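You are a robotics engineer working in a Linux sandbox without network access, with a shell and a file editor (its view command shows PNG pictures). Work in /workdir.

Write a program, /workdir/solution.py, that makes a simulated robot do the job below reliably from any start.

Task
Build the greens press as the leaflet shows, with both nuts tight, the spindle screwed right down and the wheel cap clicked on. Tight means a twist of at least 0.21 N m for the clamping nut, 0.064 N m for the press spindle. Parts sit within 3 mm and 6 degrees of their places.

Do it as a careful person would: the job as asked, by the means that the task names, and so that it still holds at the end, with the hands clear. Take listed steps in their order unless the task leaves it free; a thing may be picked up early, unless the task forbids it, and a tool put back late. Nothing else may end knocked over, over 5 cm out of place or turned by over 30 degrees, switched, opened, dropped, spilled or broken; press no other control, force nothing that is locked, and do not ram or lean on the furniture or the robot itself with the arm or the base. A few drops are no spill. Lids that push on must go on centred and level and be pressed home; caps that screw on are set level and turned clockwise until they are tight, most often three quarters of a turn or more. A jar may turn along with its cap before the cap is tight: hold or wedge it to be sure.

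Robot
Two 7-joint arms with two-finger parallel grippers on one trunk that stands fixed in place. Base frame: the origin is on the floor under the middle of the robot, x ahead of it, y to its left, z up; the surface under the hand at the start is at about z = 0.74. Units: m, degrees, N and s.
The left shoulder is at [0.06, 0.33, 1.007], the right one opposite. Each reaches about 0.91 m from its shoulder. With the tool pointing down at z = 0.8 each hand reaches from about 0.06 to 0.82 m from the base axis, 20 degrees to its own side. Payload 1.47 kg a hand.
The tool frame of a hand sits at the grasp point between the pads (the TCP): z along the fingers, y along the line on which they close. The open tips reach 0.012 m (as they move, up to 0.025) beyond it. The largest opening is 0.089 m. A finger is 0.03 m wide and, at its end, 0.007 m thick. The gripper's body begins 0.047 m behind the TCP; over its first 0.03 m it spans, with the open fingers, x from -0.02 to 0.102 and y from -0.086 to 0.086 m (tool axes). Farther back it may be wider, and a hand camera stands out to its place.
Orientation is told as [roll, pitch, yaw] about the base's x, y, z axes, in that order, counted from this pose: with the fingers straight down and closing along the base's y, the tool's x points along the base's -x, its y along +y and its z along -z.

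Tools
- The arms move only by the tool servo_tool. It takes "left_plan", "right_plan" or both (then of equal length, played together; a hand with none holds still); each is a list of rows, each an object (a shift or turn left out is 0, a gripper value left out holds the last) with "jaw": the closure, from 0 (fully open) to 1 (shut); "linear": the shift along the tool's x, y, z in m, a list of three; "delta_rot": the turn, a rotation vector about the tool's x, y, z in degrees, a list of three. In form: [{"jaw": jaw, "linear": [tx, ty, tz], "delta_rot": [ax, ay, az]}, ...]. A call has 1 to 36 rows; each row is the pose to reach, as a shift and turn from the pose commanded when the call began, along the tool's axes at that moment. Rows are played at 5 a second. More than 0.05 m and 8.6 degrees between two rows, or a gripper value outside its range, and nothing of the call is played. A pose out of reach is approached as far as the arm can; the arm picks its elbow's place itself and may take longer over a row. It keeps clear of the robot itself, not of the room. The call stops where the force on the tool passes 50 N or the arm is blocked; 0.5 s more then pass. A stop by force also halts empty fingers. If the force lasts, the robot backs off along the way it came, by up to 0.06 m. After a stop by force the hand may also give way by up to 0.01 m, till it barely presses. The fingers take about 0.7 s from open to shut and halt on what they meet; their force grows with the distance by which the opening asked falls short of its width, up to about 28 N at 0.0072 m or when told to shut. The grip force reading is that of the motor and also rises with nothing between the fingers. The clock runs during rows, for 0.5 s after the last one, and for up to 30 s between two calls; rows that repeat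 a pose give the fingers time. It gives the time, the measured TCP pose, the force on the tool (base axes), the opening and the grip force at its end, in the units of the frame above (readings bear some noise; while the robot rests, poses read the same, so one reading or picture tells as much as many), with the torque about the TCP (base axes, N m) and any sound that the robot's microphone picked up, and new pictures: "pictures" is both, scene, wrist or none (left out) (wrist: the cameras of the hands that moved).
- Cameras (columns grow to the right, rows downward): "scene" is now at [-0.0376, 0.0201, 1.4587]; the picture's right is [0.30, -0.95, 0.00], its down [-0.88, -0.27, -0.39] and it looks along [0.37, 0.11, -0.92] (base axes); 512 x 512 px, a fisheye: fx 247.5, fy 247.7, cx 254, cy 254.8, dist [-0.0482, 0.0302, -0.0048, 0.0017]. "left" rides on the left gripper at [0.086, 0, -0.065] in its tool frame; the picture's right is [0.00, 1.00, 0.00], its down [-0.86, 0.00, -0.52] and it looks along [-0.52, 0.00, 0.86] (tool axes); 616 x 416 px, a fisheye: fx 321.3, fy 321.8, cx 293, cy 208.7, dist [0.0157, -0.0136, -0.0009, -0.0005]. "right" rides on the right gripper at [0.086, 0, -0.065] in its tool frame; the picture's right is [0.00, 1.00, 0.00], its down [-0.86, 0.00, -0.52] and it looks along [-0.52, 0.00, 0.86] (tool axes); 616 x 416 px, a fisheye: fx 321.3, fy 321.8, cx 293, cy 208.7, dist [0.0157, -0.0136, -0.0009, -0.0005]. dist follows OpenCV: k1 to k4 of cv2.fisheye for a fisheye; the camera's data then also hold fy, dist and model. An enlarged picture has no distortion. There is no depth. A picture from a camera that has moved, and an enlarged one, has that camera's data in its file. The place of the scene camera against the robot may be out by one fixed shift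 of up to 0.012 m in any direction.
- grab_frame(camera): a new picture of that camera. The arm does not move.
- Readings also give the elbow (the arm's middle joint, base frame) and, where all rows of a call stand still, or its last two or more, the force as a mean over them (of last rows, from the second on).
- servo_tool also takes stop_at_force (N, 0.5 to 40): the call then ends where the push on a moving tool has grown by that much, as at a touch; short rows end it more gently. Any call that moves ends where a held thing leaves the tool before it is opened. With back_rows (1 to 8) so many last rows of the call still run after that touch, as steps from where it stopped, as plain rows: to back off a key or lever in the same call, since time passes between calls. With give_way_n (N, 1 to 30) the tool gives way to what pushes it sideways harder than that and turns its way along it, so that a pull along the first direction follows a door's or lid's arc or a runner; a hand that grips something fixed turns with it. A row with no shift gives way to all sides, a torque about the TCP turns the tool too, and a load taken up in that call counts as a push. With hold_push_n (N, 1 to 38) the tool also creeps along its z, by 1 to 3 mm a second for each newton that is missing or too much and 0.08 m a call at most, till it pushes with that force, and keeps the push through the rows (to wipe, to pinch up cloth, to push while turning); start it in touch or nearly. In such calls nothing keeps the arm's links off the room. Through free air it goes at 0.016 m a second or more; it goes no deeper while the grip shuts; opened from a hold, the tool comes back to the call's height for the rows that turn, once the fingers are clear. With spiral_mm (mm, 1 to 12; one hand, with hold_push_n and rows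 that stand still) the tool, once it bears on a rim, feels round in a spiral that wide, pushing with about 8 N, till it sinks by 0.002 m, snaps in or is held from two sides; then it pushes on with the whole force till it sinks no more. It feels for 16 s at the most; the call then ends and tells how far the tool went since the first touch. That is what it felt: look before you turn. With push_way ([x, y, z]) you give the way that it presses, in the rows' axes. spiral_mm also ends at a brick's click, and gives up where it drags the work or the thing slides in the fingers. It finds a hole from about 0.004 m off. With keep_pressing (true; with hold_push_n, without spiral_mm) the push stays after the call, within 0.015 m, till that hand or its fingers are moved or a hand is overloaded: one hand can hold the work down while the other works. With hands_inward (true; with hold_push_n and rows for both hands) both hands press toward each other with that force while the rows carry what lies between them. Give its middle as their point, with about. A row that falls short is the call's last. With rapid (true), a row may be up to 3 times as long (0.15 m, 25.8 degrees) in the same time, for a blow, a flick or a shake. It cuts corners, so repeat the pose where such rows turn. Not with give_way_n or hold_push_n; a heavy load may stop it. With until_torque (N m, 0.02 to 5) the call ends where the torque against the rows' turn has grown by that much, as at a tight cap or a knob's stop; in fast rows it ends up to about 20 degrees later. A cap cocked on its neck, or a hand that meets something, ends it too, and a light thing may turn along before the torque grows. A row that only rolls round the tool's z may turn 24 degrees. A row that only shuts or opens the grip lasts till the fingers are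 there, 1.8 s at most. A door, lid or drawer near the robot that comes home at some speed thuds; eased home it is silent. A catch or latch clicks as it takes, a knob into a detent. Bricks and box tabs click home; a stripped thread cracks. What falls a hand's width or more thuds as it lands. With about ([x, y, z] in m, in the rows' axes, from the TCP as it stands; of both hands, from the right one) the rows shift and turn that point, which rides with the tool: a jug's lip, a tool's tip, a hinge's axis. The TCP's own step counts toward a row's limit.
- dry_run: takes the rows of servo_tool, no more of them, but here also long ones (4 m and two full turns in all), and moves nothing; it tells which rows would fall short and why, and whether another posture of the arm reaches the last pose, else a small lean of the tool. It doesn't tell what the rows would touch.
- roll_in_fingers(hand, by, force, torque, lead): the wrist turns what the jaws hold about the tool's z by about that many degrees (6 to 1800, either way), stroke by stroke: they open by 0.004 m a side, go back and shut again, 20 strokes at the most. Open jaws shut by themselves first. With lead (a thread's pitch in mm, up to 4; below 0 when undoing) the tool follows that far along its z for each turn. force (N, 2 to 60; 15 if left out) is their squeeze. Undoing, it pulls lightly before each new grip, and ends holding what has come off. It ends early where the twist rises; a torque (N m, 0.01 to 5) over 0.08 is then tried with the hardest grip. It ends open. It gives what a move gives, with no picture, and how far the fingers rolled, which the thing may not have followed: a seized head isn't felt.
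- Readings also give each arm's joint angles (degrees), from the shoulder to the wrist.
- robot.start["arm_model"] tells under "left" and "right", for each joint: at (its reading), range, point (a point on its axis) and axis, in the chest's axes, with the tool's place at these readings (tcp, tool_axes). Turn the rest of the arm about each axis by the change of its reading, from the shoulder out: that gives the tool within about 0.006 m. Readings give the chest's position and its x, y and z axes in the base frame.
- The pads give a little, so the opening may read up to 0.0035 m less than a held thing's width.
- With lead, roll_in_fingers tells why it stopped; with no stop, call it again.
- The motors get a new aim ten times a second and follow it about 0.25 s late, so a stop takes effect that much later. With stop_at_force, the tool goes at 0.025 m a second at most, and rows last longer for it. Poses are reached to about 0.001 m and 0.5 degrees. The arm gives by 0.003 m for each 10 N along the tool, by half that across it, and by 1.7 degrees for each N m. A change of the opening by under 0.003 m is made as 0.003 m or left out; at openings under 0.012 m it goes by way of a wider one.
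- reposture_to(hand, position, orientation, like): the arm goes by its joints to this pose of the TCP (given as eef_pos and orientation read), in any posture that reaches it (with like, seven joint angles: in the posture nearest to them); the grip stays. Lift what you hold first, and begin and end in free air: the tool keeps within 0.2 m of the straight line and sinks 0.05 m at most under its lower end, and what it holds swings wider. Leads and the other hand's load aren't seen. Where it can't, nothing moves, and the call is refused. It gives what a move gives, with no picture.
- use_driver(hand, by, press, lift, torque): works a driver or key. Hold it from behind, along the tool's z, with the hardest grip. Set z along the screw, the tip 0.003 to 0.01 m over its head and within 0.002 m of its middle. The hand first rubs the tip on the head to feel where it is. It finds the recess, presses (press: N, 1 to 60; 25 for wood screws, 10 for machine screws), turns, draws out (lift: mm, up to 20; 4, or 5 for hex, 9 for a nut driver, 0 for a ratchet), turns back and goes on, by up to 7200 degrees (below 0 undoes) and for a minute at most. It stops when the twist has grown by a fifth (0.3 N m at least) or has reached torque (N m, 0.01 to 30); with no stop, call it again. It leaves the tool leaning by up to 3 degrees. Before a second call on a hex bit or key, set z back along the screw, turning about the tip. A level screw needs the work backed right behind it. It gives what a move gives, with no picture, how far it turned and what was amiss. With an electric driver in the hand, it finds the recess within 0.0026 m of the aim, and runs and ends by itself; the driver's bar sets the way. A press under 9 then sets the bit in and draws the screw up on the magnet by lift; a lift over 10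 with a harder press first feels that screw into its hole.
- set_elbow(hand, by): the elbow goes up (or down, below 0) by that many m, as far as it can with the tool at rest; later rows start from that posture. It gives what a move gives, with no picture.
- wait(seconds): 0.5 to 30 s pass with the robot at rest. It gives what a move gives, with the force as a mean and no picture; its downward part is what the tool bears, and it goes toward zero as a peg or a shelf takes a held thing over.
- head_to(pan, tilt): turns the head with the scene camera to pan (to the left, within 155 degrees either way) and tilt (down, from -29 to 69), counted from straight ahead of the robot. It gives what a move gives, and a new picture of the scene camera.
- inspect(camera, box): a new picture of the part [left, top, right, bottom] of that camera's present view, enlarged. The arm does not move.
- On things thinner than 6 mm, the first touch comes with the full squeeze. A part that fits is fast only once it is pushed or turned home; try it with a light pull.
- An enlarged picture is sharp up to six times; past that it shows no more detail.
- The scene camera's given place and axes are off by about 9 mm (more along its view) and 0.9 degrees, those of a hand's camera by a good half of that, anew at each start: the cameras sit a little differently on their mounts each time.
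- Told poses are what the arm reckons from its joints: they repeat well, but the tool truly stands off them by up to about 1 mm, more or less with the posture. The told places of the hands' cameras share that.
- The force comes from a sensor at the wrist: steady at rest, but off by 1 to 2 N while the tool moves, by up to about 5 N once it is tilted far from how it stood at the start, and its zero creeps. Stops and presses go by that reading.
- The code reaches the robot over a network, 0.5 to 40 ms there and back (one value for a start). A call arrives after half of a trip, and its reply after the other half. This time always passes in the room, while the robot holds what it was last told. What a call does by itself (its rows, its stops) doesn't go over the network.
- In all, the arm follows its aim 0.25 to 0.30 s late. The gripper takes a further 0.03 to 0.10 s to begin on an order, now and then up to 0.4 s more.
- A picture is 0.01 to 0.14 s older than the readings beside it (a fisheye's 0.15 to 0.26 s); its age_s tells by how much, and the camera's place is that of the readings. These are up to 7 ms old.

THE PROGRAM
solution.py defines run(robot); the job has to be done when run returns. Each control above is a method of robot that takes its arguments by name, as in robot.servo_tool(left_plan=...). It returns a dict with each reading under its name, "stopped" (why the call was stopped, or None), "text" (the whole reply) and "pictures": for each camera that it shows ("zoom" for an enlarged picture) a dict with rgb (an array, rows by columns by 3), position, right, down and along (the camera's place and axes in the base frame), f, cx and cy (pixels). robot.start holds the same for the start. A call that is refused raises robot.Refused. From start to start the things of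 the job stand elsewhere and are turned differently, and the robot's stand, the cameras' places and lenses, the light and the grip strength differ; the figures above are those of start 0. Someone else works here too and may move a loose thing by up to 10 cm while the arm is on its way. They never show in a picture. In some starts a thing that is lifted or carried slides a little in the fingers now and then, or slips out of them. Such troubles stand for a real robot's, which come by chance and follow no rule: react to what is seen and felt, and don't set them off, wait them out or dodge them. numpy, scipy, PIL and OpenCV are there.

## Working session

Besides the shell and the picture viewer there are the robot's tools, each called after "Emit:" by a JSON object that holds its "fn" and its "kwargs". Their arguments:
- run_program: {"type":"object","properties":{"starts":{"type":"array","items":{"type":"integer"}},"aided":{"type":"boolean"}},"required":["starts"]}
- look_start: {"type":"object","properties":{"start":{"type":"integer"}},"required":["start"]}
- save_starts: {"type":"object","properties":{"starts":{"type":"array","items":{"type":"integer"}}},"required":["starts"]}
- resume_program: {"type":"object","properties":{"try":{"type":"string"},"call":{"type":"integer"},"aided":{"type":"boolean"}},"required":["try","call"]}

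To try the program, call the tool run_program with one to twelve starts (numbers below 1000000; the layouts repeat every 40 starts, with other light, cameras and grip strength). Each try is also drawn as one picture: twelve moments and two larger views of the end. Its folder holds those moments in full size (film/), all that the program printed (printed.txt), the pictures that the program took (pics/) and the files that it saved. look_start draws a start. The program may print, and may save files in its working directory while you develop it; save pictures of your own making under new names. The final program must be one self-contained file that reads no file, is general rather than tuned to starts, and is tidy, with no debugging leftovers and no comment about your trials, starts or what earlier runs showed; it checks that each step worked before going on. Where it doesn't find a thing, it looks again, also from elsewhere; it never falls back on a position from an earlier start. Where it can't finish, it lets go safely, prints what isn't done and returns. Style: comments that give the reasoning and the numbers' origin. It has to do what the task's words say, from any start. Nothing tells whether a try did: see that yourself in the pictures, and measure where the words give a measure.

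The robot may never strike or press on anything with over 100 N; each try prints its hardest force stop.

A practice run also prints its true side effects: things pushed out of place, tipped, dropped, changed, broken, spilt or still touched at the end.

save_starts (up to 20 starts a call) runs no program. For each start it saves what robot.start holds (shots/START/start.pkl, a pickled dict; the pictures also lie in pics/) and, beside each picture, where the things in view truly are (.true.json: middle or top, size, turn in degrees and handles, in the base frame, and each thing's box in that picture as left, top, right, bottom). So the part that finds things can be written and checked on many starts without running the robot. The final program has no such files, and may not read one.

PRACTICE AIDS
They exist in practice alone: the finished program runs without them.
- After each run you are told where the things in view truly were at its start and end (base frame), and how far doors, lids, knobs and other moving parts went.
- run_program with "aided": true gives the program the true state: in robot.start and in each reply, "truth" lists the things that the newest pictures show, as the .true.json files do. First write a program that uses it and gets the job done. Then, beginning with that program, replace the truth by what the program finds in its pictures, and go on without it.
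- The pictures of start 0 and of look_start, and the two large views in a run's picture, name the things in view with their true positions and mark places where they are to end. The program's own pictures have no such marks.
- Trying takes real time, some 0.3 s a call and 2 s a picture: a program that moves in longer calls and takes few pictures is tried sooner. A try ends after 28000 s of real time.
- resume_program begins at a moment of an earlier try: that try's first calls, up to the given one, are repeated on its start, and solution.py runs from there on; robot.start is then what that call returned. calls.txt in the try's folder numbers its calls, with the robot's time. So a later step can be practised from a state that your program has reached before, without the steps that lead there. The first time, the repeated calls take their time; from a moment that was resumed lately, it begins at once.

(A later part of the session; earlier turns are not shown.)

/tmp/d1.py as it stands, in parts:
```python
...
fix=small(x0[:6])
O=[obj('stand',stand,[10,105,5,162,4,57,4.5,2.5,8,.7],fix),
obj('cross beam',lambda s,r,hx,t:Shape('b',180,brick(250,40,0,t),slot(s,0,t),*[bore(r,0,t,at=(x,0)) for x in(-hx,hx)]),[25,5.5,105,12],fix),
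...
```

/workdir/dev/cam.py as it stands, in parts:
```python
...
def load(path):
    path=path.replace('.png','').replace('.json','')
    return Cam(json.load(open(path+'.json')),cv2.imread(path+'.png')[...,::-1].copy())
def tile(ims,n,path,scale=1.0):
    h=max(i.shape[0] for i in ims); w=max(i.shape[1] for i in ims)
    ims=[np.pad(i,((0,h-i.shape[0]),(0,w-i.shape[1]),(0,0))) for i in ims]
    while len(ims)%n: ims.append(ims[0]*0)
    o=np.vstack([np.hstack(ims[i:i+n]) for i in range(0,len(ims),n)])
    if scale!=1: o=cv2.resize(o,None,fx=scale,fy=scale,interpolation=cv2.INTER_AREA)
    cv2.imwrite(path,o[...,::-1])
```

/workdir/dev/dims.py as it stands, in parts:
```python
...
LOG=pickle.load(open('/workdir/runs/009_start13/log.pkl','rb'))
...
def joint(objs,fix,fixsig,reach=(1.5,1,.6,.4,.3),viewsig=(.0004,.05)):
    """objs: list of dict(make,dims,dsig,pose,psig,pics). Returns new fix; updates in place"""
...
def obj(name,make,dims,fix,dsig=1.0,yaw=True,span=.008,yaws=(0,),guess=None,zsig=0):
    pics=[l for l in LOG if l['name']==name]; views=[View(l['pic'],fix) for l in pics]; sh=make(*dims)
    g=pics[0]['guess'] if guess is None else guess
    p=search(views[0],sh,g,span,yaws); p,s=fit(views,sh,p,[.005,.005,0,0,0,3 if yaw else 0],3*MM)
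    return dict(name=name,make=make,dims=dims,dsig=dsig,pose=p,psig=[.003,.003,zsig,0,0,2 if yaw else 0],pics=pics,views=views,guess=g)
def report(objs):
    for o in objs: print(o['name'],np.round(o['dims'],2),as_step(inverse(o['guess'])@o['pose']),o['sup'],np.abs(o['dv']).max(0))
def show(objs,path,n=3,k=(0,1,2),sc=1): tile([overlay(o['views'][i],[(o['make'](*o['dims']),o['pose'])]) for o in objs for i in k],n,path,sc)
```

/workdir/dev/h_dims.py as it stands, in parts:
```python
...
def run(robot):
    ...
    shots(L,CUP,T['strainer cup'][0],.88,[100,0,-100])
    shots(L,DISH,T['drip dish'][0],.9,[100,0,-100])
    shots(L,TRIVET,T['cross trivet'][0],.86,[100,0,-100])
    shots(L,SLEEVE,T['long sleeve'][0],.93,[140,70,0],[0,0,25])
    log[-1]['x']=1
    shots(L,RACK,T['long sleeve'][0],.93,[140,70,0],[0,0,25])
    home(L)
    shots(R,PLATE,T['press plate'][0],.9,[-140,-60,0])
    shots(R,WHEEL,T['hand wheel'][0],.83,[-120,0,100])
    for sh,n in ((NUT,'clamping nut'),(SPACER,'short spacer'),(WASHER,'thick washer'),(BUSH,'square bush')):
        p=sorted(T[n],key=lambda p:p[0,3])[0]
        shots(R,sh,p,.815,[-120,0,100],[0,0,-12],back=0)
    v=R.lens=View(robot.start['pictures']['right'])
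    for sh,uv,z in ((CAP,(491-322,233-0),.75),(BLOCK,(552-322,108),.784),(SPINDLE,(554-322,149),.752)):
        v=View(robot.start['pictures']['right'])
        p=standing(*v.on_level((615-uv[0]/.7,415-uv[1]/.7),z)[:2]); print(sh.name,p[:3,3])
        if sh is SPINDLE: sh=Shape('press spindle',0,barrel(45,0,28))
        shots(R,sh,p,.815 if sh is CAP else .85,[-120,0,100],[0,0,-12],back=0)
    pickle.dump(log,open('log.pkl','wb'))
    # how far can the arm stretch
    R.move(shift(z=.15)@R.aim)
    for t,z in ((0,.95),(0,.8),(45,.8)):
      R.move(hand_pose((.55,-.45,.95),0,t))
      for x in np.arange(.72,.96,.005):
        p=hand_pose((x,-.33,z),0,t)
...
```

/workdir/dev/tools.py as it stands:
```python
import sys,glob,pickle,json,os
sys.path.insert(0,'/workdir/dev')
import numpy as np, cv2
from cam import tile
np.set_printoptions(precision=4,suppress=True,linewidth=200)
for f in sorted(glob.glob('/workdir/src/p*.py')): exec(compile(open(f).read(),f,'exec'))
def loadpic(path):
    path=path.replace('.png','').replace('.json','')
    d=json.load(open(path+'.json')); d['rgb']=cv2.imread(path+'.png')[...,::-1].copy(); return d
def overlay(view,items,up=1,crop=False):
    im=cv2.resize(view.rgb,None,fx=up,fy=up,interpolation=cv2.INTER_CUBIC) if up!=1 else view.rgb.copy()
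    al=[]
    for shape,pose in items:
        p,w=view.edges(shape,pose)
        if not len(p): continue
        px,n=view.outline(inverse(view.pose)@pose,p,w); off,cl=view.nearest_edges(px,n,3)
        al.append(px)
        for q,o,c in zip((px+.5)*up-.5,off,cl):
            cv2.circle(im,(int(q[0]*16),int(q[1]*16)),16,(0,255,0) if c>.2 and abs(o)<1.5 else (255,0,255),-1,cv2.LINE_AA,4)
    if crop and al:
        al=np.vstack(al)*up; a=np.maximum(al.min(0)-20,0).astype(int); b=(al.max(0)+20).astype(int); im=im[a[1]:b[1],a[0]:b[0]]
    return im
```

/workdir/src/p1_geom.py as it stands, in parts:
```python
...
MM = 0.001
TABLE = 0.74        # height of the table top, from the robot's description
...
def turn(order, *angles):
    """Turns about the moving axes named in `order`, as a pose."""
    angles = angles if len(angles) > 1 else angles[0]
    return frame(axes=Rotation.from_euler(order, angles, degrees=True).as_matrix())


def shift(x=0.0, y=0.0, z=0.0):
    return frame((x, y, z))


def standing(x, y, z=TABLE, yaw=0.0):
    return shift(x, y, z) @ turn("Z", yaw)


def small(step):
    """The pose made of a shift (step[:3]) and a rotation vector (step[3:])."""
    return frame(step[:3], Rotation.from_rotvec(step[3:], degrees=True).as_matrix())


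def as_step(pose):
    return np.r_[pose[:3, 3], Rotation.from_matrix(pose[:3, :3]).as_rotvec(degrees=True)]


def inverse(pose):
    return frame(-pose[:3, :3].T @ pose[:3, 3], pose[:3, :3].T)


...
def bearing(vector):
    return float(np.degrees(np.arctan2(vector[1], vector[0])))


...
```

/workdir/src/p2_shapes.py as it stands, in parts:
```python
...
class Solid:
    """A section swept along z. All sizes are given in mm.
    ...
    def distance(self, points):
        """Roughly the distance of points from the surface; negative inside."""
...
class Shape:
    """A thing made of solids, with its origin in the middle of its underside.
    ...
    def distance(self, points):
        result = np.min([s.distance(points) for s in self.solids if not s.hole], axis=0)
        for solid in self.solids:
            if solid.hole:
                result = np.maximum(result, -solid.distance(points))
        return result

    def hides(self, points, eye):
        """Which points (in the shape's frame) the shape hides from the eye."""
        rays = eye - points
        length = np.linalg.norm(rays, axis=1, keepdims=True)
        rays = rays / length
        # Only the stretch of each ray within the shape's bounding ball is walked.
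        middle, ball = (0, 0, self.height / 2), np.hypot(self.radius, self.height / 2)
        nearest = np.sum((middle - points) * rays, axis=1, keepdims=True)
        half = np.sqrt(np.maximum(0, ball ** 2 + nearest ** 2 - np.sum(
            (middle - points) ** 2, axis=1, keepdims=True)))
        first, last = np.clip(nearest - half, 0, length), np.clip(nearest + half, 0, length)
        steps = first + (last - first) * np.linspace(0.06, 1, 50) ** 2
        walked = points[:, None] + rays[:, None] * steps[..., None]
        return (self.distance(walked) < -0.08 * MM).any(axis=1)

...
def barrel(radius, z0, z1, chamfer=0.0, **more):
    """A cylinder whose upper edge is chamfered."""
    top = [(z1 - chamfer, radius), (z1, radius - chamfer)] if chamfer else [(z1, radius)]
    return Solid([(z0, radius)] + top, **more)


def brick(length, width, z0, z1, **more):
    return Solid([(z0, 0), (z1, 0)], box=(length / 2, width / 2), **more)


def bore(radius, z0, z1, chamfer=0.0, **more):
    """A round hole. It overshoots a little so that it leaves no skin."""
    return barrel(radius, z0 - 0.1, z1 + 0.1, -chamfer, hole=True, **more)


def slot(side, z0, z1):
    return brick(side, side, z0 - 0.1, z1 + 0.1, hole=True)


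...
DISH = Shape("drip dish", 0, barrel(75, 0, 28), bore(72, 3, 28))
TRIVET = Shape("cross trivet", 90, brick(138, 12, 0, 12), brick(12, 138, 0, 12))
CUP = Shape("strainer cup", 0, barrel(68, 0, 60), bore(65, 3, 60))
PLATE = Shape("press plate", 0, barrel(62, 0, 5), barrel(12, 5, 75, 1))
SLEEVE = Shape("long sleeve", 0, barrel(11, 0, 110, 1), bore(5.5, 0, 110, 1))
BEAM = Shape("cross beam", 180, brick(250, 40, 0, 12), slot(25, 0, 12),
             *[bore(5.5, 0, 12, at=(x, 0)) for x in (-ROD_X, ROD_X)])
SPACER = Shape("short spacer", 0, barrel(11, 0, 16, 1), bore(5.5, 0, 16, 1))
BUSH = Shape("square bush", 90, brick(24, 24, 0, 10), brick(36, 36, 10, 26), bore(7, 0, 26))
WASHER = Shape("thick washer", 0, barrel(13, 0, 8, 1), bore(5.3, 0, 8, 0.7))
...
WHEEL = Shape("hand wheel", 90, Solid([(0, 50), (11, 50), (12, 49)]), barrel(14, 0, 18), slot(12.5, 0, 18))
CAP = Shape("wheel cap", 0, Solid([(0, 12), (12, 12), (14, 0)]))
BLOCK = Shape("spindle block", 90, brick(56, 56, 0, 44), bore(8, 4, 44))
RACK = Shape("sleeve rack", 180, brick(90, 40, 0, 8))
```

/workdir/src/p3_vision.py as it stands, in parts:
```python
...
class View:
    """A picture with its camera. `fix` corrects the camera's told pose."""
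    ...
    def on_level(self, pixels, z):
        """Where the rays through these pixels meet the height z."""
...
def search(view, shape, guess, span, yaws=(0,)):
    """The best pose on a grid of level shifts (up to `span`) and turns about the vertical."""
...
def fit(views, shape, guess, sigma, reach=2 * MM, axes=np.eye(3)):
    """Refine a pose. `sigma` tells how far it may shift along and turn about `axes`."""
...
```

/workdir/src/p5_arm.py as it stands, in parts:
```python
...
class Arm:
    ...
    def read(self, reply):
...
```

View /tmp/a.png

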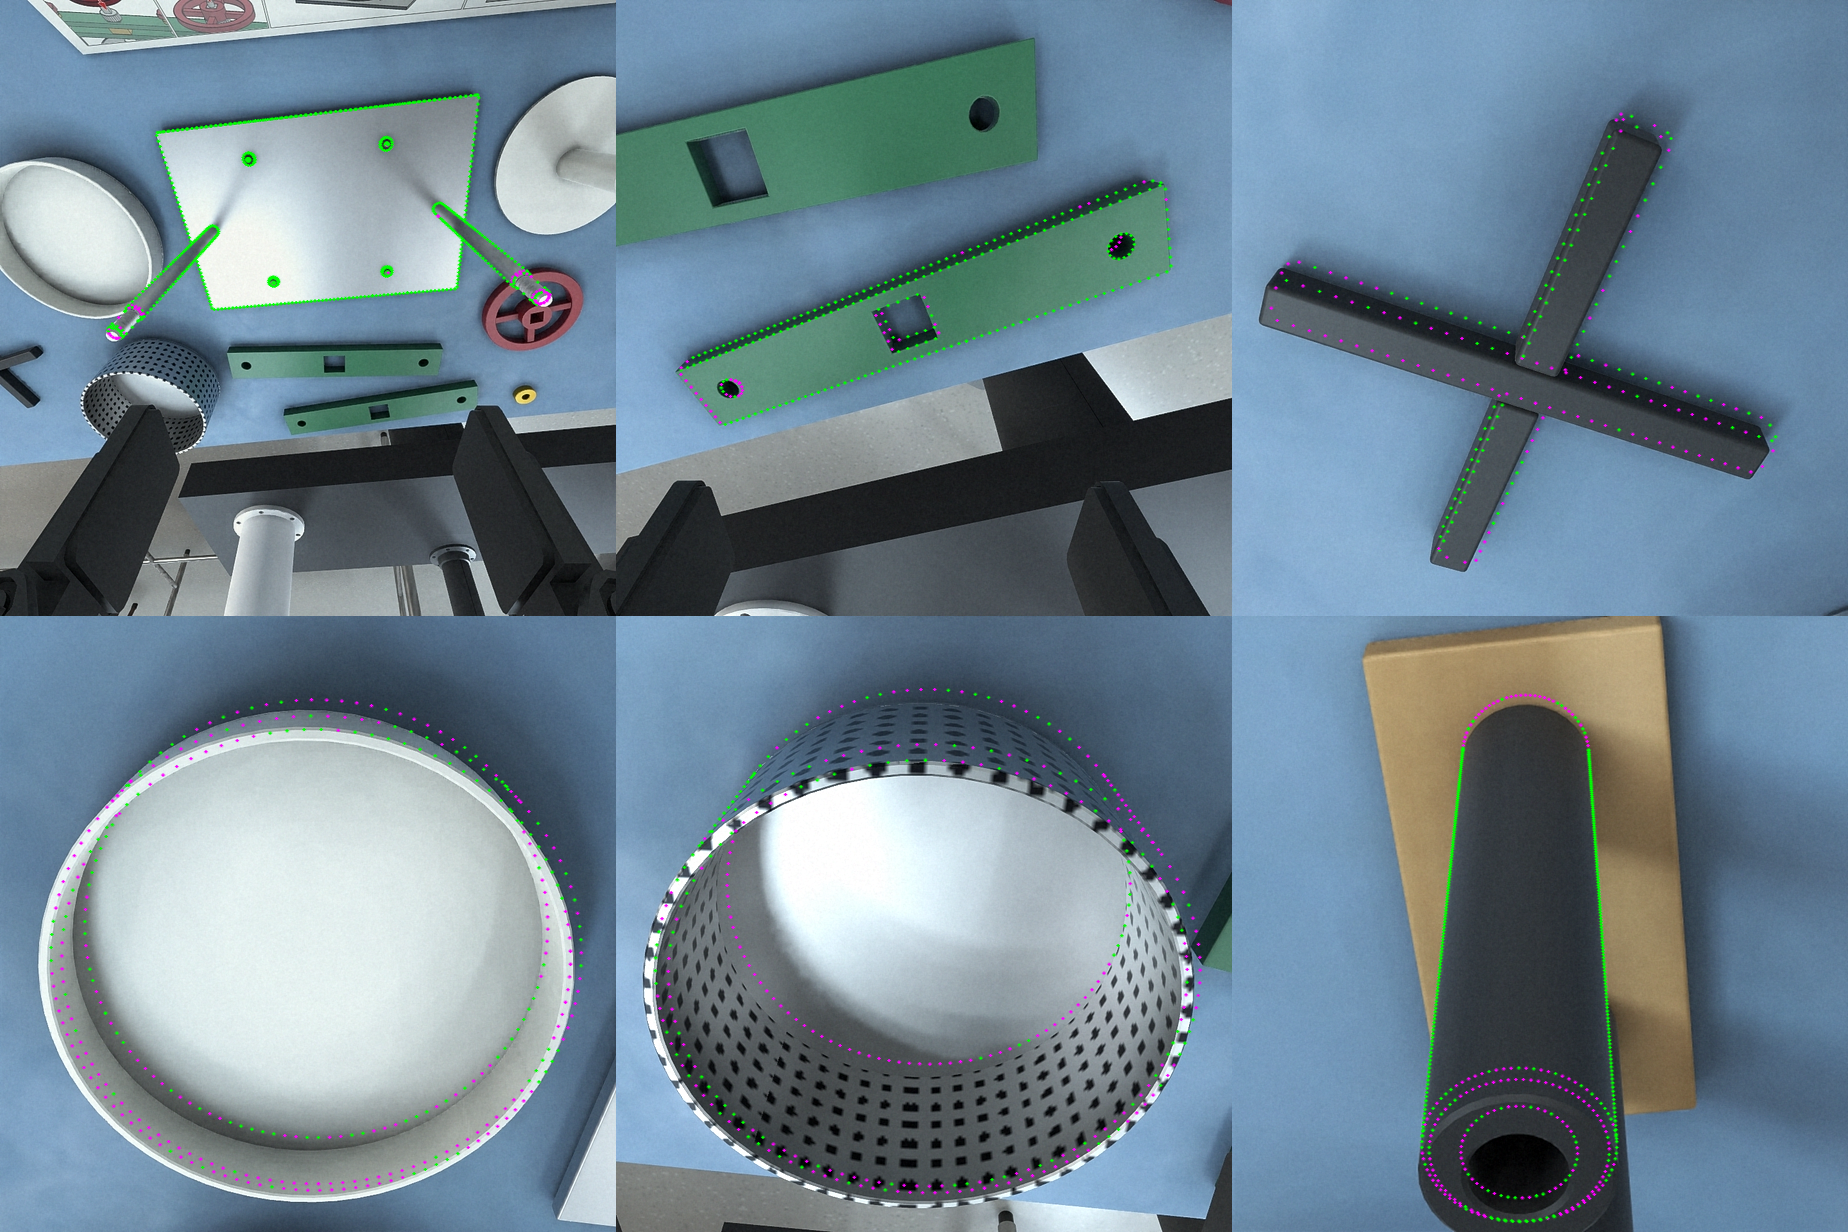

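```bash
cd /workdir; cat > /tmp/d2.py <<'E'
exec(open('/workdir/dev/dims.py').read())
def stand(t,rx,r,zs,r2,px,pr,ph,ph2,c): return Shape('s',180,brick(260,170,0,t),*[Solid([(t,r),(zs,r),(zs+.5,r2),(181-c,r2),(181,r2-c)],at=(x,0)) for x in(-rx,rx)],*[Solid([(t,pr),(t+ph,pr),(t+ph2,1)],at=(x,y)) for x in(-px,px) for y in(-px,px)])
SH={s.name:s for s in (BEAM,TRIVET,DISH,CUP,SLEEVE)}; SH['stand']=stand(10,105,5,162,4,57.5,5,2.5,8,.7)
D=[]
for l in LOG:
    if l['name'] not in SH: continue
    v=View(l['pic']); S=SH[l['name']]; g=l['guess']; best=(0,)
    for dz in np.arange(-.009,.01,.003):
        p,s=fit([v],S,search(v,S,shift(z=dz)@g,.015),[.005,.005,.003,.5,.5,1 if S.period else 0],2*MM)
        if s>best[0]: best=(s,p)
    s,p=best
    print(l['name'],round(s,2),(p[:3,3]-g[:3,3])*1000,as_step(inverse(g)@p)[3:], 'in tool',l['tool'][:3,:3].T@(p[:3,3]-g[:3,3])*1000)
    D.append((v,S,p,g,s))
from scipy.optimize import least_squares
names=list(SH)
def res(x):
    return np.concatenate([(v.told@small(x[:6])@inverse(v.pose)@p)[:3,3]-g[:3,3]-np.r_[x[6+2*[n for n in names if SH[n] is S].__len__()*0+2*[SH[n] for n in names].index(S):][:2],0] for v,S,p,g,s in D])*1000
r=least_squares(res,np.zeros(6+12),x_scale=[1e-3]*3+[1]*3+[1e-3]*12,loss='soft_l1',f_scale=.5); print(r.x,res(r.x).reshape(-1,3).round(1).tolist())
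pickle.dump(small(r.x[:6]),open('/tmp/fixL13.pkl','wb'))
E
time python3 /tmp/d2.py
```

```text
stand 0.88 [-2.5699 -1.9123  8.8565] [ 0.0679 -0.318   0.0269] in tool [-2.2905 -2.2705 -8.8486]
stand 0.88 [-0.8462  2.1842  8.861 ] [-0.295  -0.1013  0.0872] in tool [-1.1668 -2.0465 -8.8574]
stand 0.87 [3.2359 0.5413 9.5572] [0.0154 0.3007 0.0212] in tool [-0.997  -3.1537 -9.548 ]
cross beam 0.95 [-2.2221 -1.5691  9.3071] [-0.0402 -0.3414 -0.1548] in tool [-1.863  -1.9496 -9.314 ]
cross beam 0.92 [0.8057 2.5193 9.6542] [ 0.1986  0.0475 -0.2219] in tool [ 0.0261 -2.6282 -9.6587]
cross beam 0.95 [3.5735 0.8191 9.3626] [ 0.118   0.3443 -0.1089] in tool [-1.2877 -3.4365 -9.3611]
strainer cup 0.72 [-1.5712 -1.8538  9.4529] [ 0.2489 -0.2516  0.    ] in tool [-1.2904 -2.0693 -9.4506]
strainer cup 0.74 [-1.0226  2.9143  9.6227] [-0.3419 -0.08    0.    ] in tool [-0.6353 -3.0125 -9.6258]
strainer cup 0.72 [3.4051 1.2097 9.9074] [-0.009   0.4324 -0.    ] in tool [-1.3506 -3.3999 -9.8909]
drip dish 0.88 [-1.4651 -2.3901  9.648 ] [ 0.2376 -0.3327  0.    ] in tool [-1.8672 -2.0773 -9.651 ]
drip dish 0.9 [-0.6541  2.1464  9.83  ] [-0.3487 -0.1771 -0.    ] in tool [-0.43   -2.1851 -9.8338]
drip dish 0.86 [3.7994 0.5547 9.8559] [-0.0968  0.3433  0.    ] in tool [-0.8356 -3.7514 -9.8544]
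cross trivet 0.8 [ 3.4078 -7.2144  0.6542] [ 0.1401 -0.3393  0.1396] in tool [-7.6779 -2.1757 -0.6371]
cross trivet 0.8 [-6.7313 -0.9662  0.2214] [-0.2518  0.1083  0.1345] in tool [-6.2629 -2.65   -0.2168]
cross trivet 0.81 [2.9864 3.3489 9.6298] [-0.0841  0.0037  0.2591] in tool [-2.0592 -4.0457 -9.6052]
long sleeve 0.87 [ 1.8125 -3.5215 10.5807] [ 0.3543 -0.0615 -0.    ] in tool [ -2.701   -2.9137 -10.576 ]
long sleeve 0.87 [-1.8723 -1.9123 10.6747] [ 0.1505 -0.325   0.    ] in tool [ -1.756   -2.001  -10.6782]
long sleeve 0.87 [-4.858   0.23    9.8435] [-0.1305 -0.1372  0.    ] in tool [  0.24    -2.1864 -10.7569]
[ 0.0028 -0.0058  0.0075  0.1068  0.0339 -0.1391  0.0009 -0.0005  0.0008 -0.0027  0.0009 -0.0005  0.0007  0.0002  0.0011 -0.0003  0.0004 -0.0007] [[-0.0, -0.0, -0.7], [0.0, -0.0, -0.7], [-0.0, 0.0, 0.0], [-0.1, -0.1, -0.2], [0.4, -0.2, 0.1], [-0.3, 0.3, -0.2], [0.0, 0.2, -0.1], [0.1, 0.1, 0.0], [-0.1, -0.3, 0.3], [-0.1, 0.3, 0.1], [0.1, -0.1, 0.3], [-0.1, -0.2, 0.3], [3.8, -1.6, -8.9], [-4.9, -0.0, -9.4], [0.0, 3.7, 0.0], [0.0, -0.1, 1.0], [-0.3, 0.1, 1.1], [0.2, -0.0, 1.7]]
real	0m8.243s
user	0m7.957s
sys	0m0.577s
```

```bash
cd /workdir; python3 - <<'E'
s=open('/tmp/d1.py').read()
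a=s.index("V=[View"); b=s.index("O=[obj")
s=s[:a]+"fix=pickle.load(open('/tmp/fixL13.pkl','rb'))\n"+s[b:]
s=s.replace("[10,105,5,162,4,57,4.5,2.5,8,.7]","[10,105,5,162,4,57.5,5,2.5,8,.7]").replace("fixL13.pkl','wb'","fixL13b.pkl','wb'")
s=s.replace("\n]\n","""
obj('sleeve rack',lambda l,w,h:Shape('t',180,brick(l,w,0,h)),[100,45,8],fix,guess=standing(.6395,.5635,TABLE,-79),dsig=3),
]
""")
open('/tmp/d1.py','w').write(s)
E
python3 /tmp/d1.py
cat > /tmp/d3.py <<'E'
exec(open('/workdir/dev/dims.py').read())
from scipy.optimize import least_squares
WHEEL=Shape('hand wheel',90,barrel(50,0,12,1),bore(39,0,12,1))
SH={s.name:s for s in (PLATE,WHEEL,SPACER,WASHER,BUSH)}
D=[]
for l in LOG:
    if l['name'] not in SH: continue
    v=View(l['pic']); S=SH[l['name']]; g=l['guess']; best=(0,)
    for dz in np.arange(-.012,.013,.002):
        p,s=fit([v],S,search(v,S,shift(z=dz)@g,.012),[.005,.005,.003,.5,.5,1 if S.period else 0],2*MM)
        if s>best[0]: best=(s,p)
    s,p=best
    print(l['name'],round(s,2),(p[:3,3]-g[:3,3])*1000,as_step(inverse(g)@p)[3:], 'in tool',l['tool'][:3,:3].T@(p[:3,3]-g[:3,3])*1000)
    D.append((v,S,p,g,s))
names=list(SH)
def res(x):
    return np.concatenate([(v.told@small(x[:6])@inverse(v.pose)@p)[:3,3]-g[:3,3]-np.r_[x[6+2*[SH[n] for n in names].index(S):][:2],0] for v,S,p,g,s in D]+[x[3:6]/1000])*1000
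r=least_squares(res,np.zeros(6+10),x_scale=[1e-3]*3+[1]*3+[1e-3]*10,loss='soft_l1',f_scale=.5); print(r.x,res(r.x).reshape(-1,3).round(1).tolist())
pickle.dump(small(r.x[:6]),open('/tmp/fixR13.pkl','wb'))
tile([l['pic']['rgb'] for l in LOG if l['name'] in('press spindle','clamping nut','hand wheel')],3,'/tmp/b.png')
E
python3 /tmp/d3.py
```

```text
[ 0.0032 -0.0055  0.008   0.2724 -0.0853 -0.0858]
stand [  8.94 105.27   4.97 160.8    4.03  57.85   4.99   1.99   7.06   1.04] [0.0007 0.0004 0.     0.     0.     0.0652] [0.93, 0.94, 0.9] [0.0002 0.0003 0.0003 0.0336 0.0381 0.0197]
cross beam [ 25.35   5.91 105.3   11.64] [ 0.0006  0.0009  0.      0.      0.     -0.1271] [1.0, 0.95, 0.97] [0.0003 0.0004 0.0001 0.0304 0.0248 0.016 ]
cross trivet [138.52  11.89  10.1   10.07] [0.     0.001  0.     0.     0.     0.2485] [0.87, 0.83, 0.75] [0.0001 0.0003 0.0001 0.0197 0.0054 0.0193]
drip dish [75.44 72.38  1.9  26.45 75.35] [0.0004 0.0009 0.     0.     0.     0.    ] [0.92, 0.91, 0.9] [0.0001 0.0002 0.0001 0.0076 0.0039 0.0012]
strainer cup [68.47 65.38  3.09 58.35] [-0.0001  0.0005  0.      0.      0.      0.    ] [0.89, 0.89, 0.82] [0.0002 0.0004 0.0002 0.0509 0.0218 0.0099]
long sleeve [ 11.04   5.39   0.61   0.89 109.79] [0.0004 0.0009 0.     0.     0.     0.    ] [0.97, 0.96, 0.99] [0.0004 0.0002 0.0004 0.0609 0.0451 0.0397]
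sleeve rack [100.8   45.11   6.71] [ 0.0008 -0.0015  0.      0.      0.      0.0423] [0.72, 0.7, 0.39] [0.0001 0.0001 0.     0.009  0.0044 0.0015]
press plate 0.78 [ 0.8146  5.9783 -2.5715] [0.5808 0.2186 0.    ] in tool [-5.7839  1.7132  2.5745]
press plate 0.84 [-6.5545  1.3762 -2.6502] [-0.1936  0.6259  0.    ] in tool [-6.1903  2.5583  2.6484]
press plate 0.8 [-5.0921 -5.1317 -2.852 ] [-0.634   0.0742 -0.    ] in tool [-6.8088  2.4108  2.8681]
hand wheel 0.54 [-2.9677  6.3669 -4.7489] [-0.2687  0.4695 -0.0032] in tool [-6.5715  2.4902  4.7445]
hand wheel 0.56 [-3.462  -6.0159 -4.3385] [-0.361  -0.1949 -0.0002] in tool [-6.2577  3.0112  4.3328]
hand wheel 0.59 [ 6.5597 -3.2166 -4.6944] [ 0.2081 -0.3642 -0.0008] in tool [-6.8877  2.4362  4.6944]
short spacer 0.77 [-2.846   5.4068 -2.0042] [-0.101  -0.1305  0.    ] in tool [-5.0939  3.3725  2.0072]
short spacer 0.77 [-4.4658 -5.2508 -2.0224] [ 0.2871 -0.0065  0.    ] in tool [-6.2325  2.9334  2.0384]
short spacer 0.8 [ 5.5772 -3.7237 -1.1914] [-0.019   0.1383 -0.    ] in tool [-5.8439  2.4763  2.4713]
thick washer 0.69 [-3.9731  3.8614 -2.4677] [ 0.2287  0.0949 -0.    ] in tool [-4.7114  2.9291  2.4513]
thick washer 0.71 [-2.07   -6.7541 -2.7734] [-0.1051  0.1041  0.    ] in tool [-6.1797  3.4362  2.7566]
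thick washer 0.74 [ 7.0741 -2.4902 -1.797 ] [-0.0057 -0.1803  0.    ] in tool [-6.6561  2.1321  3.2594]
square bush 0.92 [-1.7381  7.1202 -5.1155] [ 0.114   0.0722 -0.661 ] in tool [-6.5119  3.3726  5.1097]
square bush 0.95 [-7.0731 -5.2636 -6.2566] [ 0.4504 -0.3885 -0.1021] in tool [-8.2716  3.0704  6.2475]
square bush 0.95 [ 5.6855 -6.7193 -4.3225] [-0.4929 -0.4807 -0.946 ] in tool [-7.4575  2.1094  6.0079]
[-0.0043 -0.0034 -0.0059  0.1236  0.5098  0.1033 -0.0001 -0.0006  0.0002 -0.0002 -0.0005 -0.0002  0.0002 -0.0009 -0.0006 -0.0008] [[0.1, -0.1, 0.5], [-0.0, 0.0, 0.4], [-0.1, 0.1, 0.2], [-0.1, 0.5, -1.7], [0.0, -0.1, -1.2], [0.1, -0.3, -1.6], [-0.2, -0.9, 1.1], [0.5, 0.1, 1.1], [-0.2, 0.4, 0.6], [0.0, -0.6, 0.7], [0.3, 0.5, 0.4], [-0.3, 0.0, -0.0], [0.1, 1.2, -2.0], [-1.3, -0.0, -3.1], [0.7, -1.1, -2.5], [0.1, 0.5, 0.1]]
```

View /tmp/b.png

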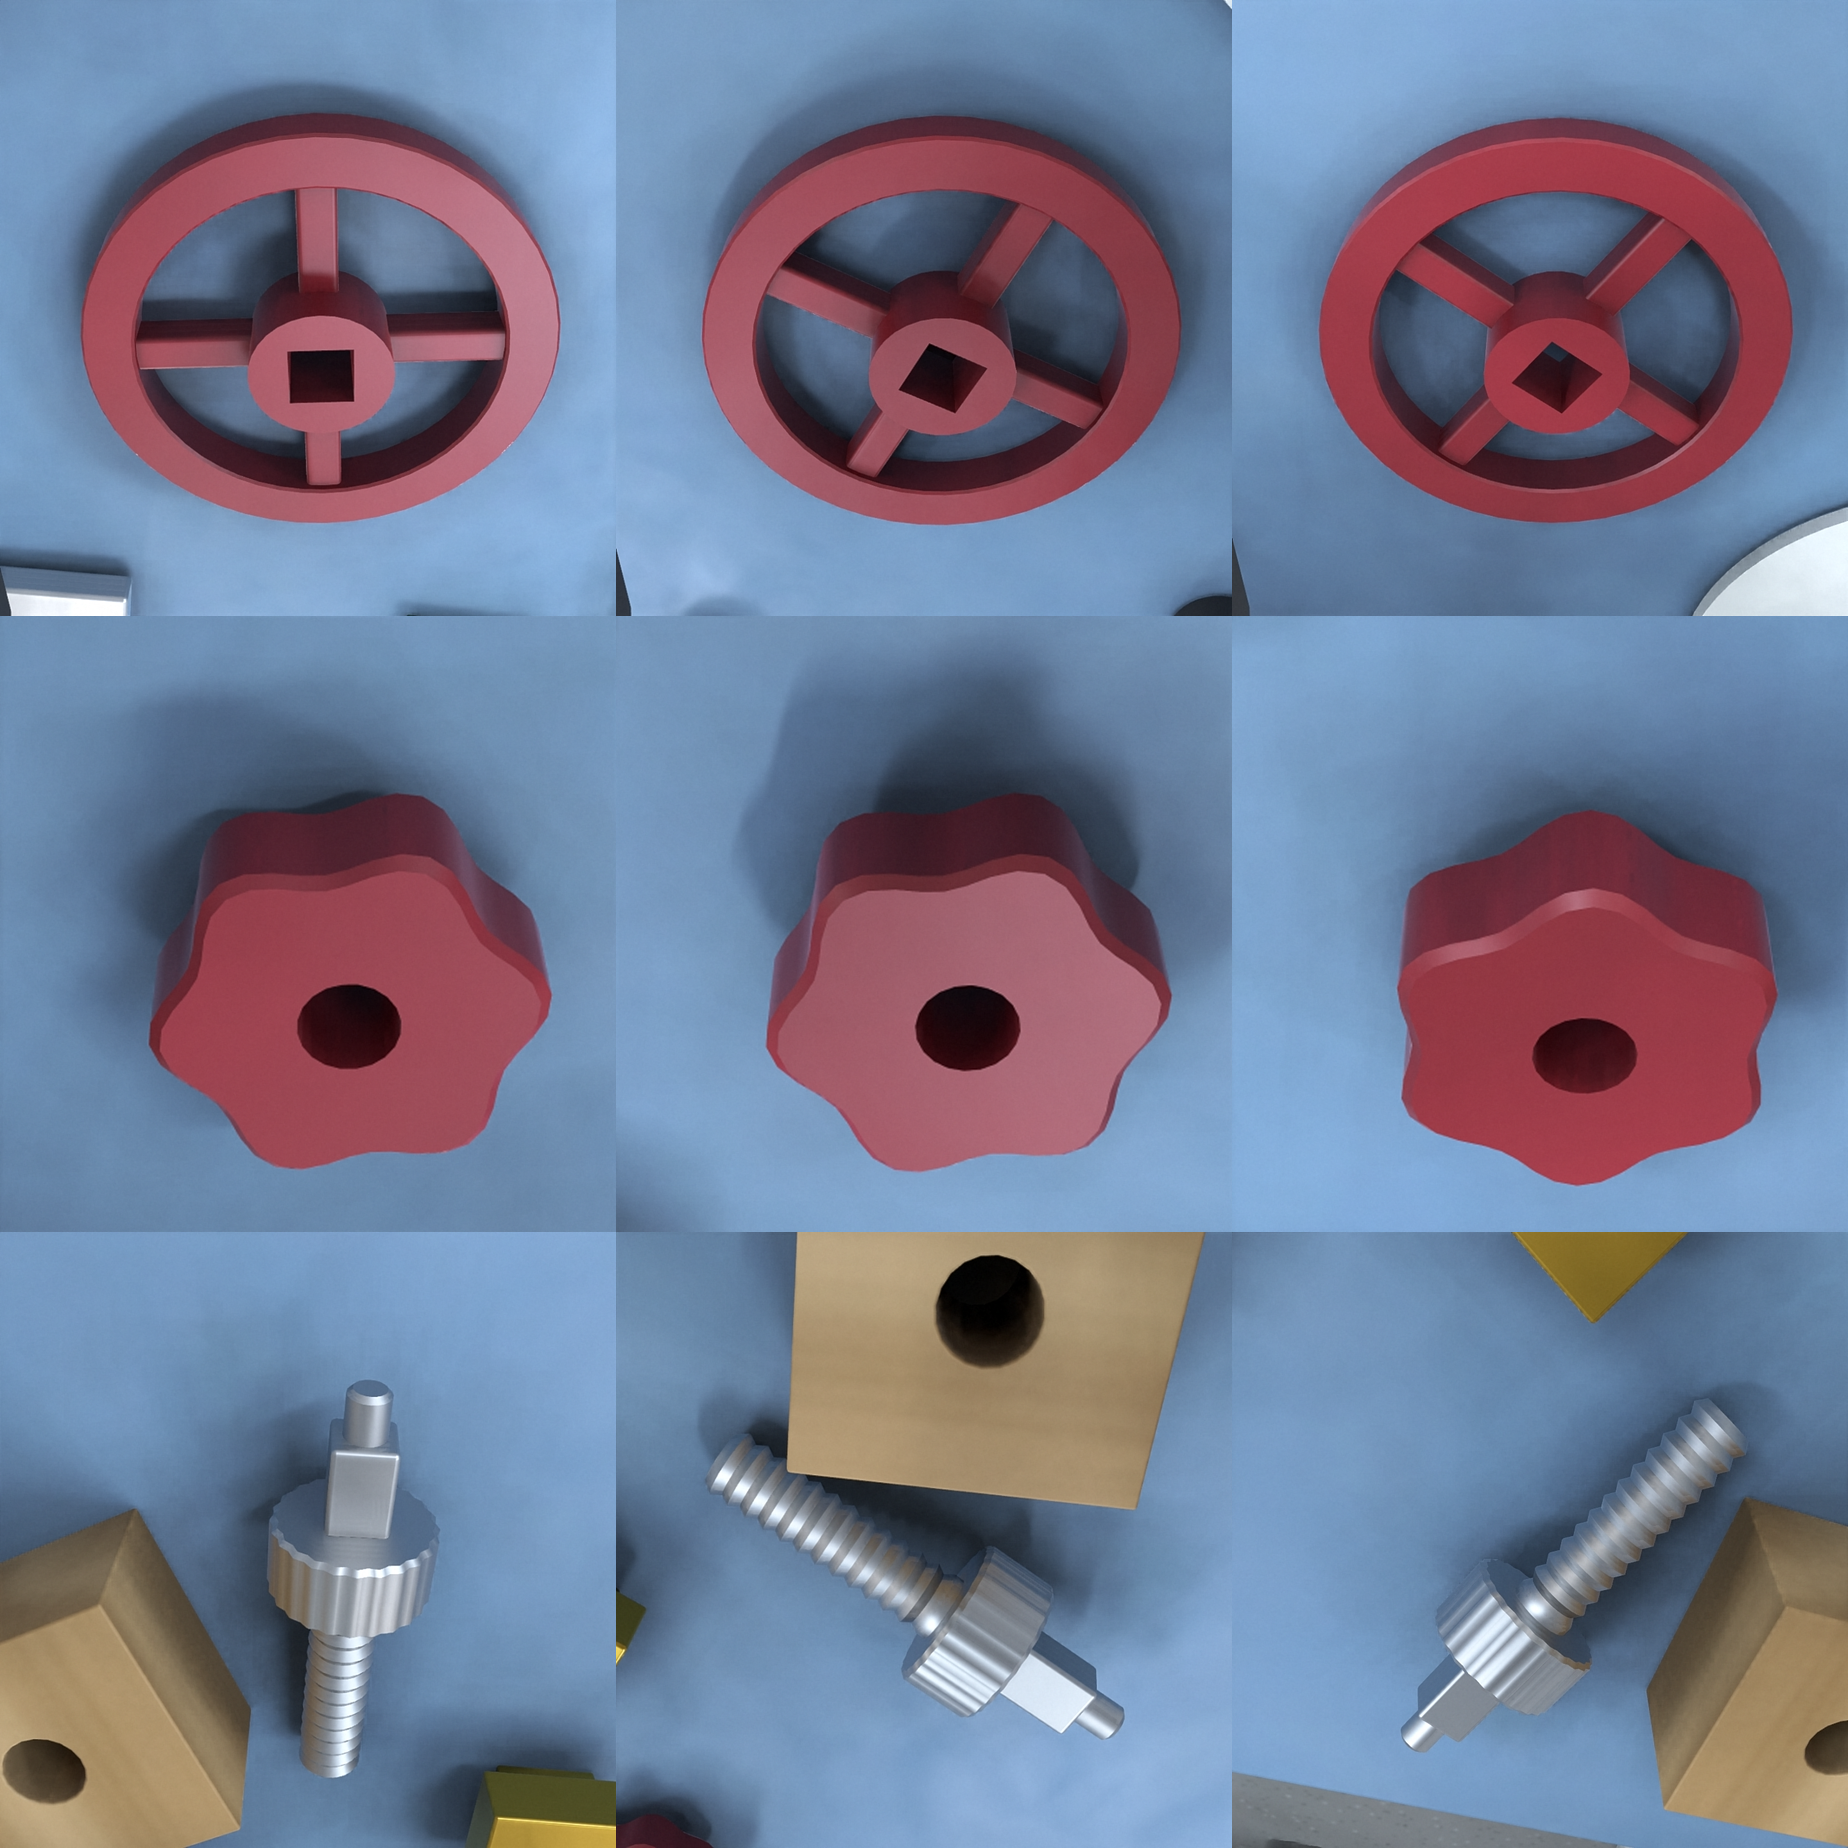

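```bash
cd /workdir; python3 - <<'E'
s=open('src/p2_shapes.py').read()
old=s[s.index("        result = np.min([s.distance"):s.index("    def hides")]
s=s.replace(old,'''        result = np.inf
        for solid in self.solids:       # a hole cuts the solids listed before it
            own = solid.distance(points)
            result = np.maximum(result, -own) if solid.hole else np.minimum(result, own)
        return result

''')
open('src/p2_shapes.py','w').write(s)
E
cat > /tmp/d4.py <<'E'
exec(open('/workdir/dev/dims.py').read())
def stand(t,rx,r,zs,r2,px,pr,ph,ph2,c,top): return Shape('s',180,brick(260,170,0,t),*[Solid([(t,r),(zs,r),(zs+.5,r2),(top-c,r2),(top,r2-c)],at=(x,0)) for x in(-rx,rx)],*[Solid([(t,pr),(t+ph,pr),(t+ph2,1)],at=(x,y)) for x in(-px,px) for y in(-px,px)])
fix=pickle.load(open('/tmp/fixL13b.pkl','rb'))
O=[obj('stand',stand,[10,105,5,161,4,57.5,5,2.5,8,.7,181],fix),
obj('cross beam',lambda s,r,hx,t:Shape('b',180,brick(250,40,0,t),slot(s,0,t),*[bore(r,0,t,at=(x,0)) for x in(-hx,hx)]),[25,5.5,105,12],fix,dsig=[1,1,1,0]),
obj('cross trivet',lambda l,w,h1,h2:Shape('t',90,brick(l,w,0,h1),brick(w,l,0,h2)),[138,12,12,12],fix,dsig=[0,1,1,1]),
obj('drip dish',lambda r,ri,f,h,rb:Shape('t',0,Solid([(0,rb),(h,r)]),bore(ri,f,h)),[75,72,3,28,75],fix,yaw=False,dsig=[0,1,1,0,1]),
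obj('strainer cup',lambda r,ri,f,h:Shape('t',0,barrel(r,0,h),bore(ri,f,h)),[68,65,3,60],fix,yaw=False,dsig=[0,1,1,0]),
obj('long sleeve',lambda r,ri,c,c2,h:Shape('t',0,barrel(r,0,h,c),bore(ri,0,h,c2)),[11,5.5,1,1,110],fix,yaw=False),
obj('sleeve rack',lambda l,w,h:Shape('t',180,brick(l,w,0,h)),[100,45,8],fix,guess=standing(.6395,.5635,TABLE,-79),dsig=3)]
for o in O: o['psig'][2]=.0005
fix=joint(O,fix,[.003]*3+[.5]*3,reach=(1.5,1.5,1,1,.6,.4,.3)); print(as_step(fix)); report(O)
fix=pickle.load(open('/tmp/fixR13.pkl','rb'))
lie=lambda x,y,a: shift(x,y,TABLE+.014)@turn('ZY',a,90)@shift(z=-.05)
def spin(r,l,rc,lc,s,ls,rp,lp): return Shape('sp',90,Solid([(0,r-1.5),(1.5,r),(l,r)]),Solid([(l,rc-.7),(l+.7,rc),(l+lc-.7,rc),(l+lc,rc-.7)]),brick(s,s,l+lc,l+lc+ls),barrel(rp,l+lc+ls,l+lc+ls+lp,1))
O=[obj('press plate',lambda t,r,c,h:Shape('p',0,barrel(62,0,t),barrel(r,t,h,c)),[5,12,1,75],fix,yaw=False),
obj('hand wheel',lambda t,c,ri,sw,s0,s1,rh,s:Shape('p',90,barrel(50,0,t,c),bore(ri,0,t,c),brick(80,sw,s0,s1),brick(sw,80,s0,s1),barrel(rh,0,18),slot(s,0,18)),[10,.7,39,8,1,8,14,12.5],fix),
obj('clamping nut',lambda r,a,c,z0,rh,h:Shape('p',60,barrel(9,0,z0),barrel(r,z0,h,c,lobes=a),bore(rh,0,h)),[14.7,1.3,1,5,4,17],fix,yaws=range(-30,30,5)),
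obj('short spacer',lambda r,ri,c,c2,h:Shape('t',0,barrel(r,0,h,c),bore(ri,0,h,c2)),[11,5.5,1,1,16],fix,yaw=False,dsig=[0,1,1,1,0]),
obj('thick washer',lambda r,ri,c,c2,h:Shape('t',0,barrel(r,0,h,c),bore(ri,0,h,c2)),[13,5.3,1,.7,8],fix,yaw=False,dsig=[0,1,1,1,0]),
obj('square bush',lambda s,z0,r,c:Shape('t',90,brick(s,s,0,z0),brick(36,36,z0,26),bore(r,0,26,c)),[24,10,7,.5],fix),
obj('wheel cap',lambda r,h,h2:Shape('t',0,Solid([(0,r),(h,r),(h2,0)])),[12,12,14],fix,yaw=False,span=.015),
obj('spindle block',lambda s,h,r:Shape('t',90,brick(s,s,0,h),bore(r,4,h)),[56,40,8],fix,span=.02,yaws=range(-45,45,5),dsig=3),
]
for o in O: o['psig'][2]=.0005
fix=joint(O,fix,[.003]*3+[.5]*3,reach=(2.5,1.5,1.5,1,1,.6,.4,.3)); print(as_step(fix)); report(O); show(O,'/tmp/a.png',4,(2,),.75)
pickle.dump(fix,open('/tmp/fixR13b.pkl','wb'))
pics=[l for l in LOG if l['name']=='press spindle']; views=[View(l['pic'],fix) for l in pics]
v=views[1]; a=v.on_level((1124-616,1725-1232),TABLE+.014); b=v.on_level((715-616,1452-1232),TABLE+.014); print(np.linalg.norm(a-b),a,b)
g=shift(*b)@turn('ZY',bearing(a-b),90); d=[6,50,14,14,12,17,4,8]
best=max([fit(views,spin(*d),g@turn('Z',k),[.003]*3+[3,3,10],3*MM,g[:3,:3]) for k in range(0,90,10)],key=lambda r:r[1])
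o=dict(name='sp',make=spin,dims=d,dsig=2,pose=best[0],psig=[.003]*3+[2,2,5],pics=pics,views=views,guess=g)
joint([o],fix,0,reach=(3,2.5,1.5,1.5,1,1,.6,.4,.3)); report([o]); print(o['pose']); show([o],'/tmp/b.png')
E
python3 /tmp/d4.py
```

```text
[ 0.0032 -0.005   0.0081  0.2974 -0.0845 -0.0914]
stand [  9.26 105.17   4.97 160.49   4.01  57.84   4.98   1.92  11.3    1.01 181.34] [ 0.0007  0.0003 -0.0002  0.      0.      0.0721] [0.92, 0.93, 0.9] [0.0001 0.0001 0.0002 0.0243 0.0393 0.0187]
cross beam [ 25.4    5.93 105.32  12.  ] [ 0.0005  0.0007 -0.0004  0.      0.     -0.1199] [0.99, 0.95, 0.97] [0.0001 0.0002 0.0001 0.0149 0.0184 0.0206]
cross trivet [138.    11.87   9.91   9.93] [0.     0.001  0.0013 0.     0.     0.2545] [0.89, 0.83, 0.75] [0.0001 0.0001 0.0001 0.01   0.0061 0.0188]
drip dish [75.   71.95  5.43 28.   74.77] [ 0.0004  0.0009 -0.0002  0.      0.      0.    ] [0.97, 0.96, 0.97] [0.0001 0.0002 0.0001 0.007  0.0102 0.0061]
strainer cup [68.   64.93  5.15 60.  ] [-0.      0.0006 -0.0003  0.      0.      0.    ] [0.85, 0.83, 0.82] [0.0001 0.0001 0.0002 0.0376 0.0203 0.0084]
long sleeve [ 11.     5.38   0.61   0.88 109.62] [0.0005 0.0008 0.0007 0.     0.     0.    ] [0.96, 0.96, 0.99] [0.0003 0.0001 0.0004 0.0584 0.0444 0.0379]
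sleeve rack [100.54  44.99   6.73] [ 0.0008 -0.0015  0.0007  0.      0.      0.0459] [0.73, 0.7, 0.39] [0.0001 0.     0.     0.0028 0.0044 0.0009]
[-0.0041 -0.0027 -0.0067  0.239   0.4538  0.1587]
press plate [ 2.6  11.95  0.93 71.76] [0.0007 0.0001 0.0039 0.     0.     0.    ] [0.85, 0.9, 0.86] [0.0003 0.0003 0.0002 0.0181 0.0053 0.0083]
hand wheel [10.7   0.53 39.09  7.84  1.47  8.31 15.08 13.09] [-0.0003  0.0003  0.0002  0.      0.     -0.9399] [0.93, 0.92, 0.91] [0.0001 0.0002 0.0002 0.008  0.0135 0.0089]
clamping nut [14.74  1.23 -0.01  4.6   4.32 17.19] [  0.0002   0.      -0.0001   0.       0.     -30.2116] [0.95, 0.96, 0.97] [0.0002 0.0001 0.0003 0.0065 0.0089 0.0029]
short spacer [11.    5.17 -0.01  0.46 16.  ] [-0.0006 -0.0001 -0.0001  0.      0.      0.    ] [1.0, 1.0, 1.0] [0.0002 0.0002 0.0001 0.0053 0.0102 0.0018]
thick washer [13.    5.26  0.6   0.    8.  ] [ 0.0002  0.0009 -0.0003  0.      0.      0.    ] [0.99, 0.98, 0.99] [0.0001 0.0002 0.0002 0.0048 0.0055 0.0009]
square bush [22.99 10.95  7.04  0.54] [ 0.0007 -0.0004 -0.001   0.      0.     -0.6586] [0.99, 0.95, 0.99] [0.0001 0.0003 0.0004 0.0153 0.0061 0.0084]
wheel cap [12.   11.51 14.  ] [-0.0064  0.0016  0.0005  0.      0.      0.    ] [0.99, 1.0, 1.0] [0.0001 0.0001 0.     0.0071 0.0056 0.0009]
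spindle block [55.89 39.77  7.87] [-0.0011 -0.001   0.0001  0.      0.     -0.5095] [0.92, 1.0, 0.94] [0.0001 0.0002 0.0003 0.0153 0.0075 0.0097]
0.10304035362653068 [ 0.5348 -0.315   0.754 ] [ 0.5883 -0.227   0.754 ]
sp [ 5.67 51.28 13.57 15.39 11.49 18.53  3.82  1.98] [ 0.0034 -0.0017  0.0011 -7.8905 -3.9353 88.4958] [0.53, 0.68, 0.51] [0.0004 0.0002 0.0003 0.0096 0.0203 0.0028]
[[ 0.8755  0.0861 -0.4755  0.5862]
 [-0.4826  0.1021 -0.8699 -0.2271]
 [-0.0263  0.991   0.1309  0.7506]
 [ 0.      0.      0.      1.    ]]
```

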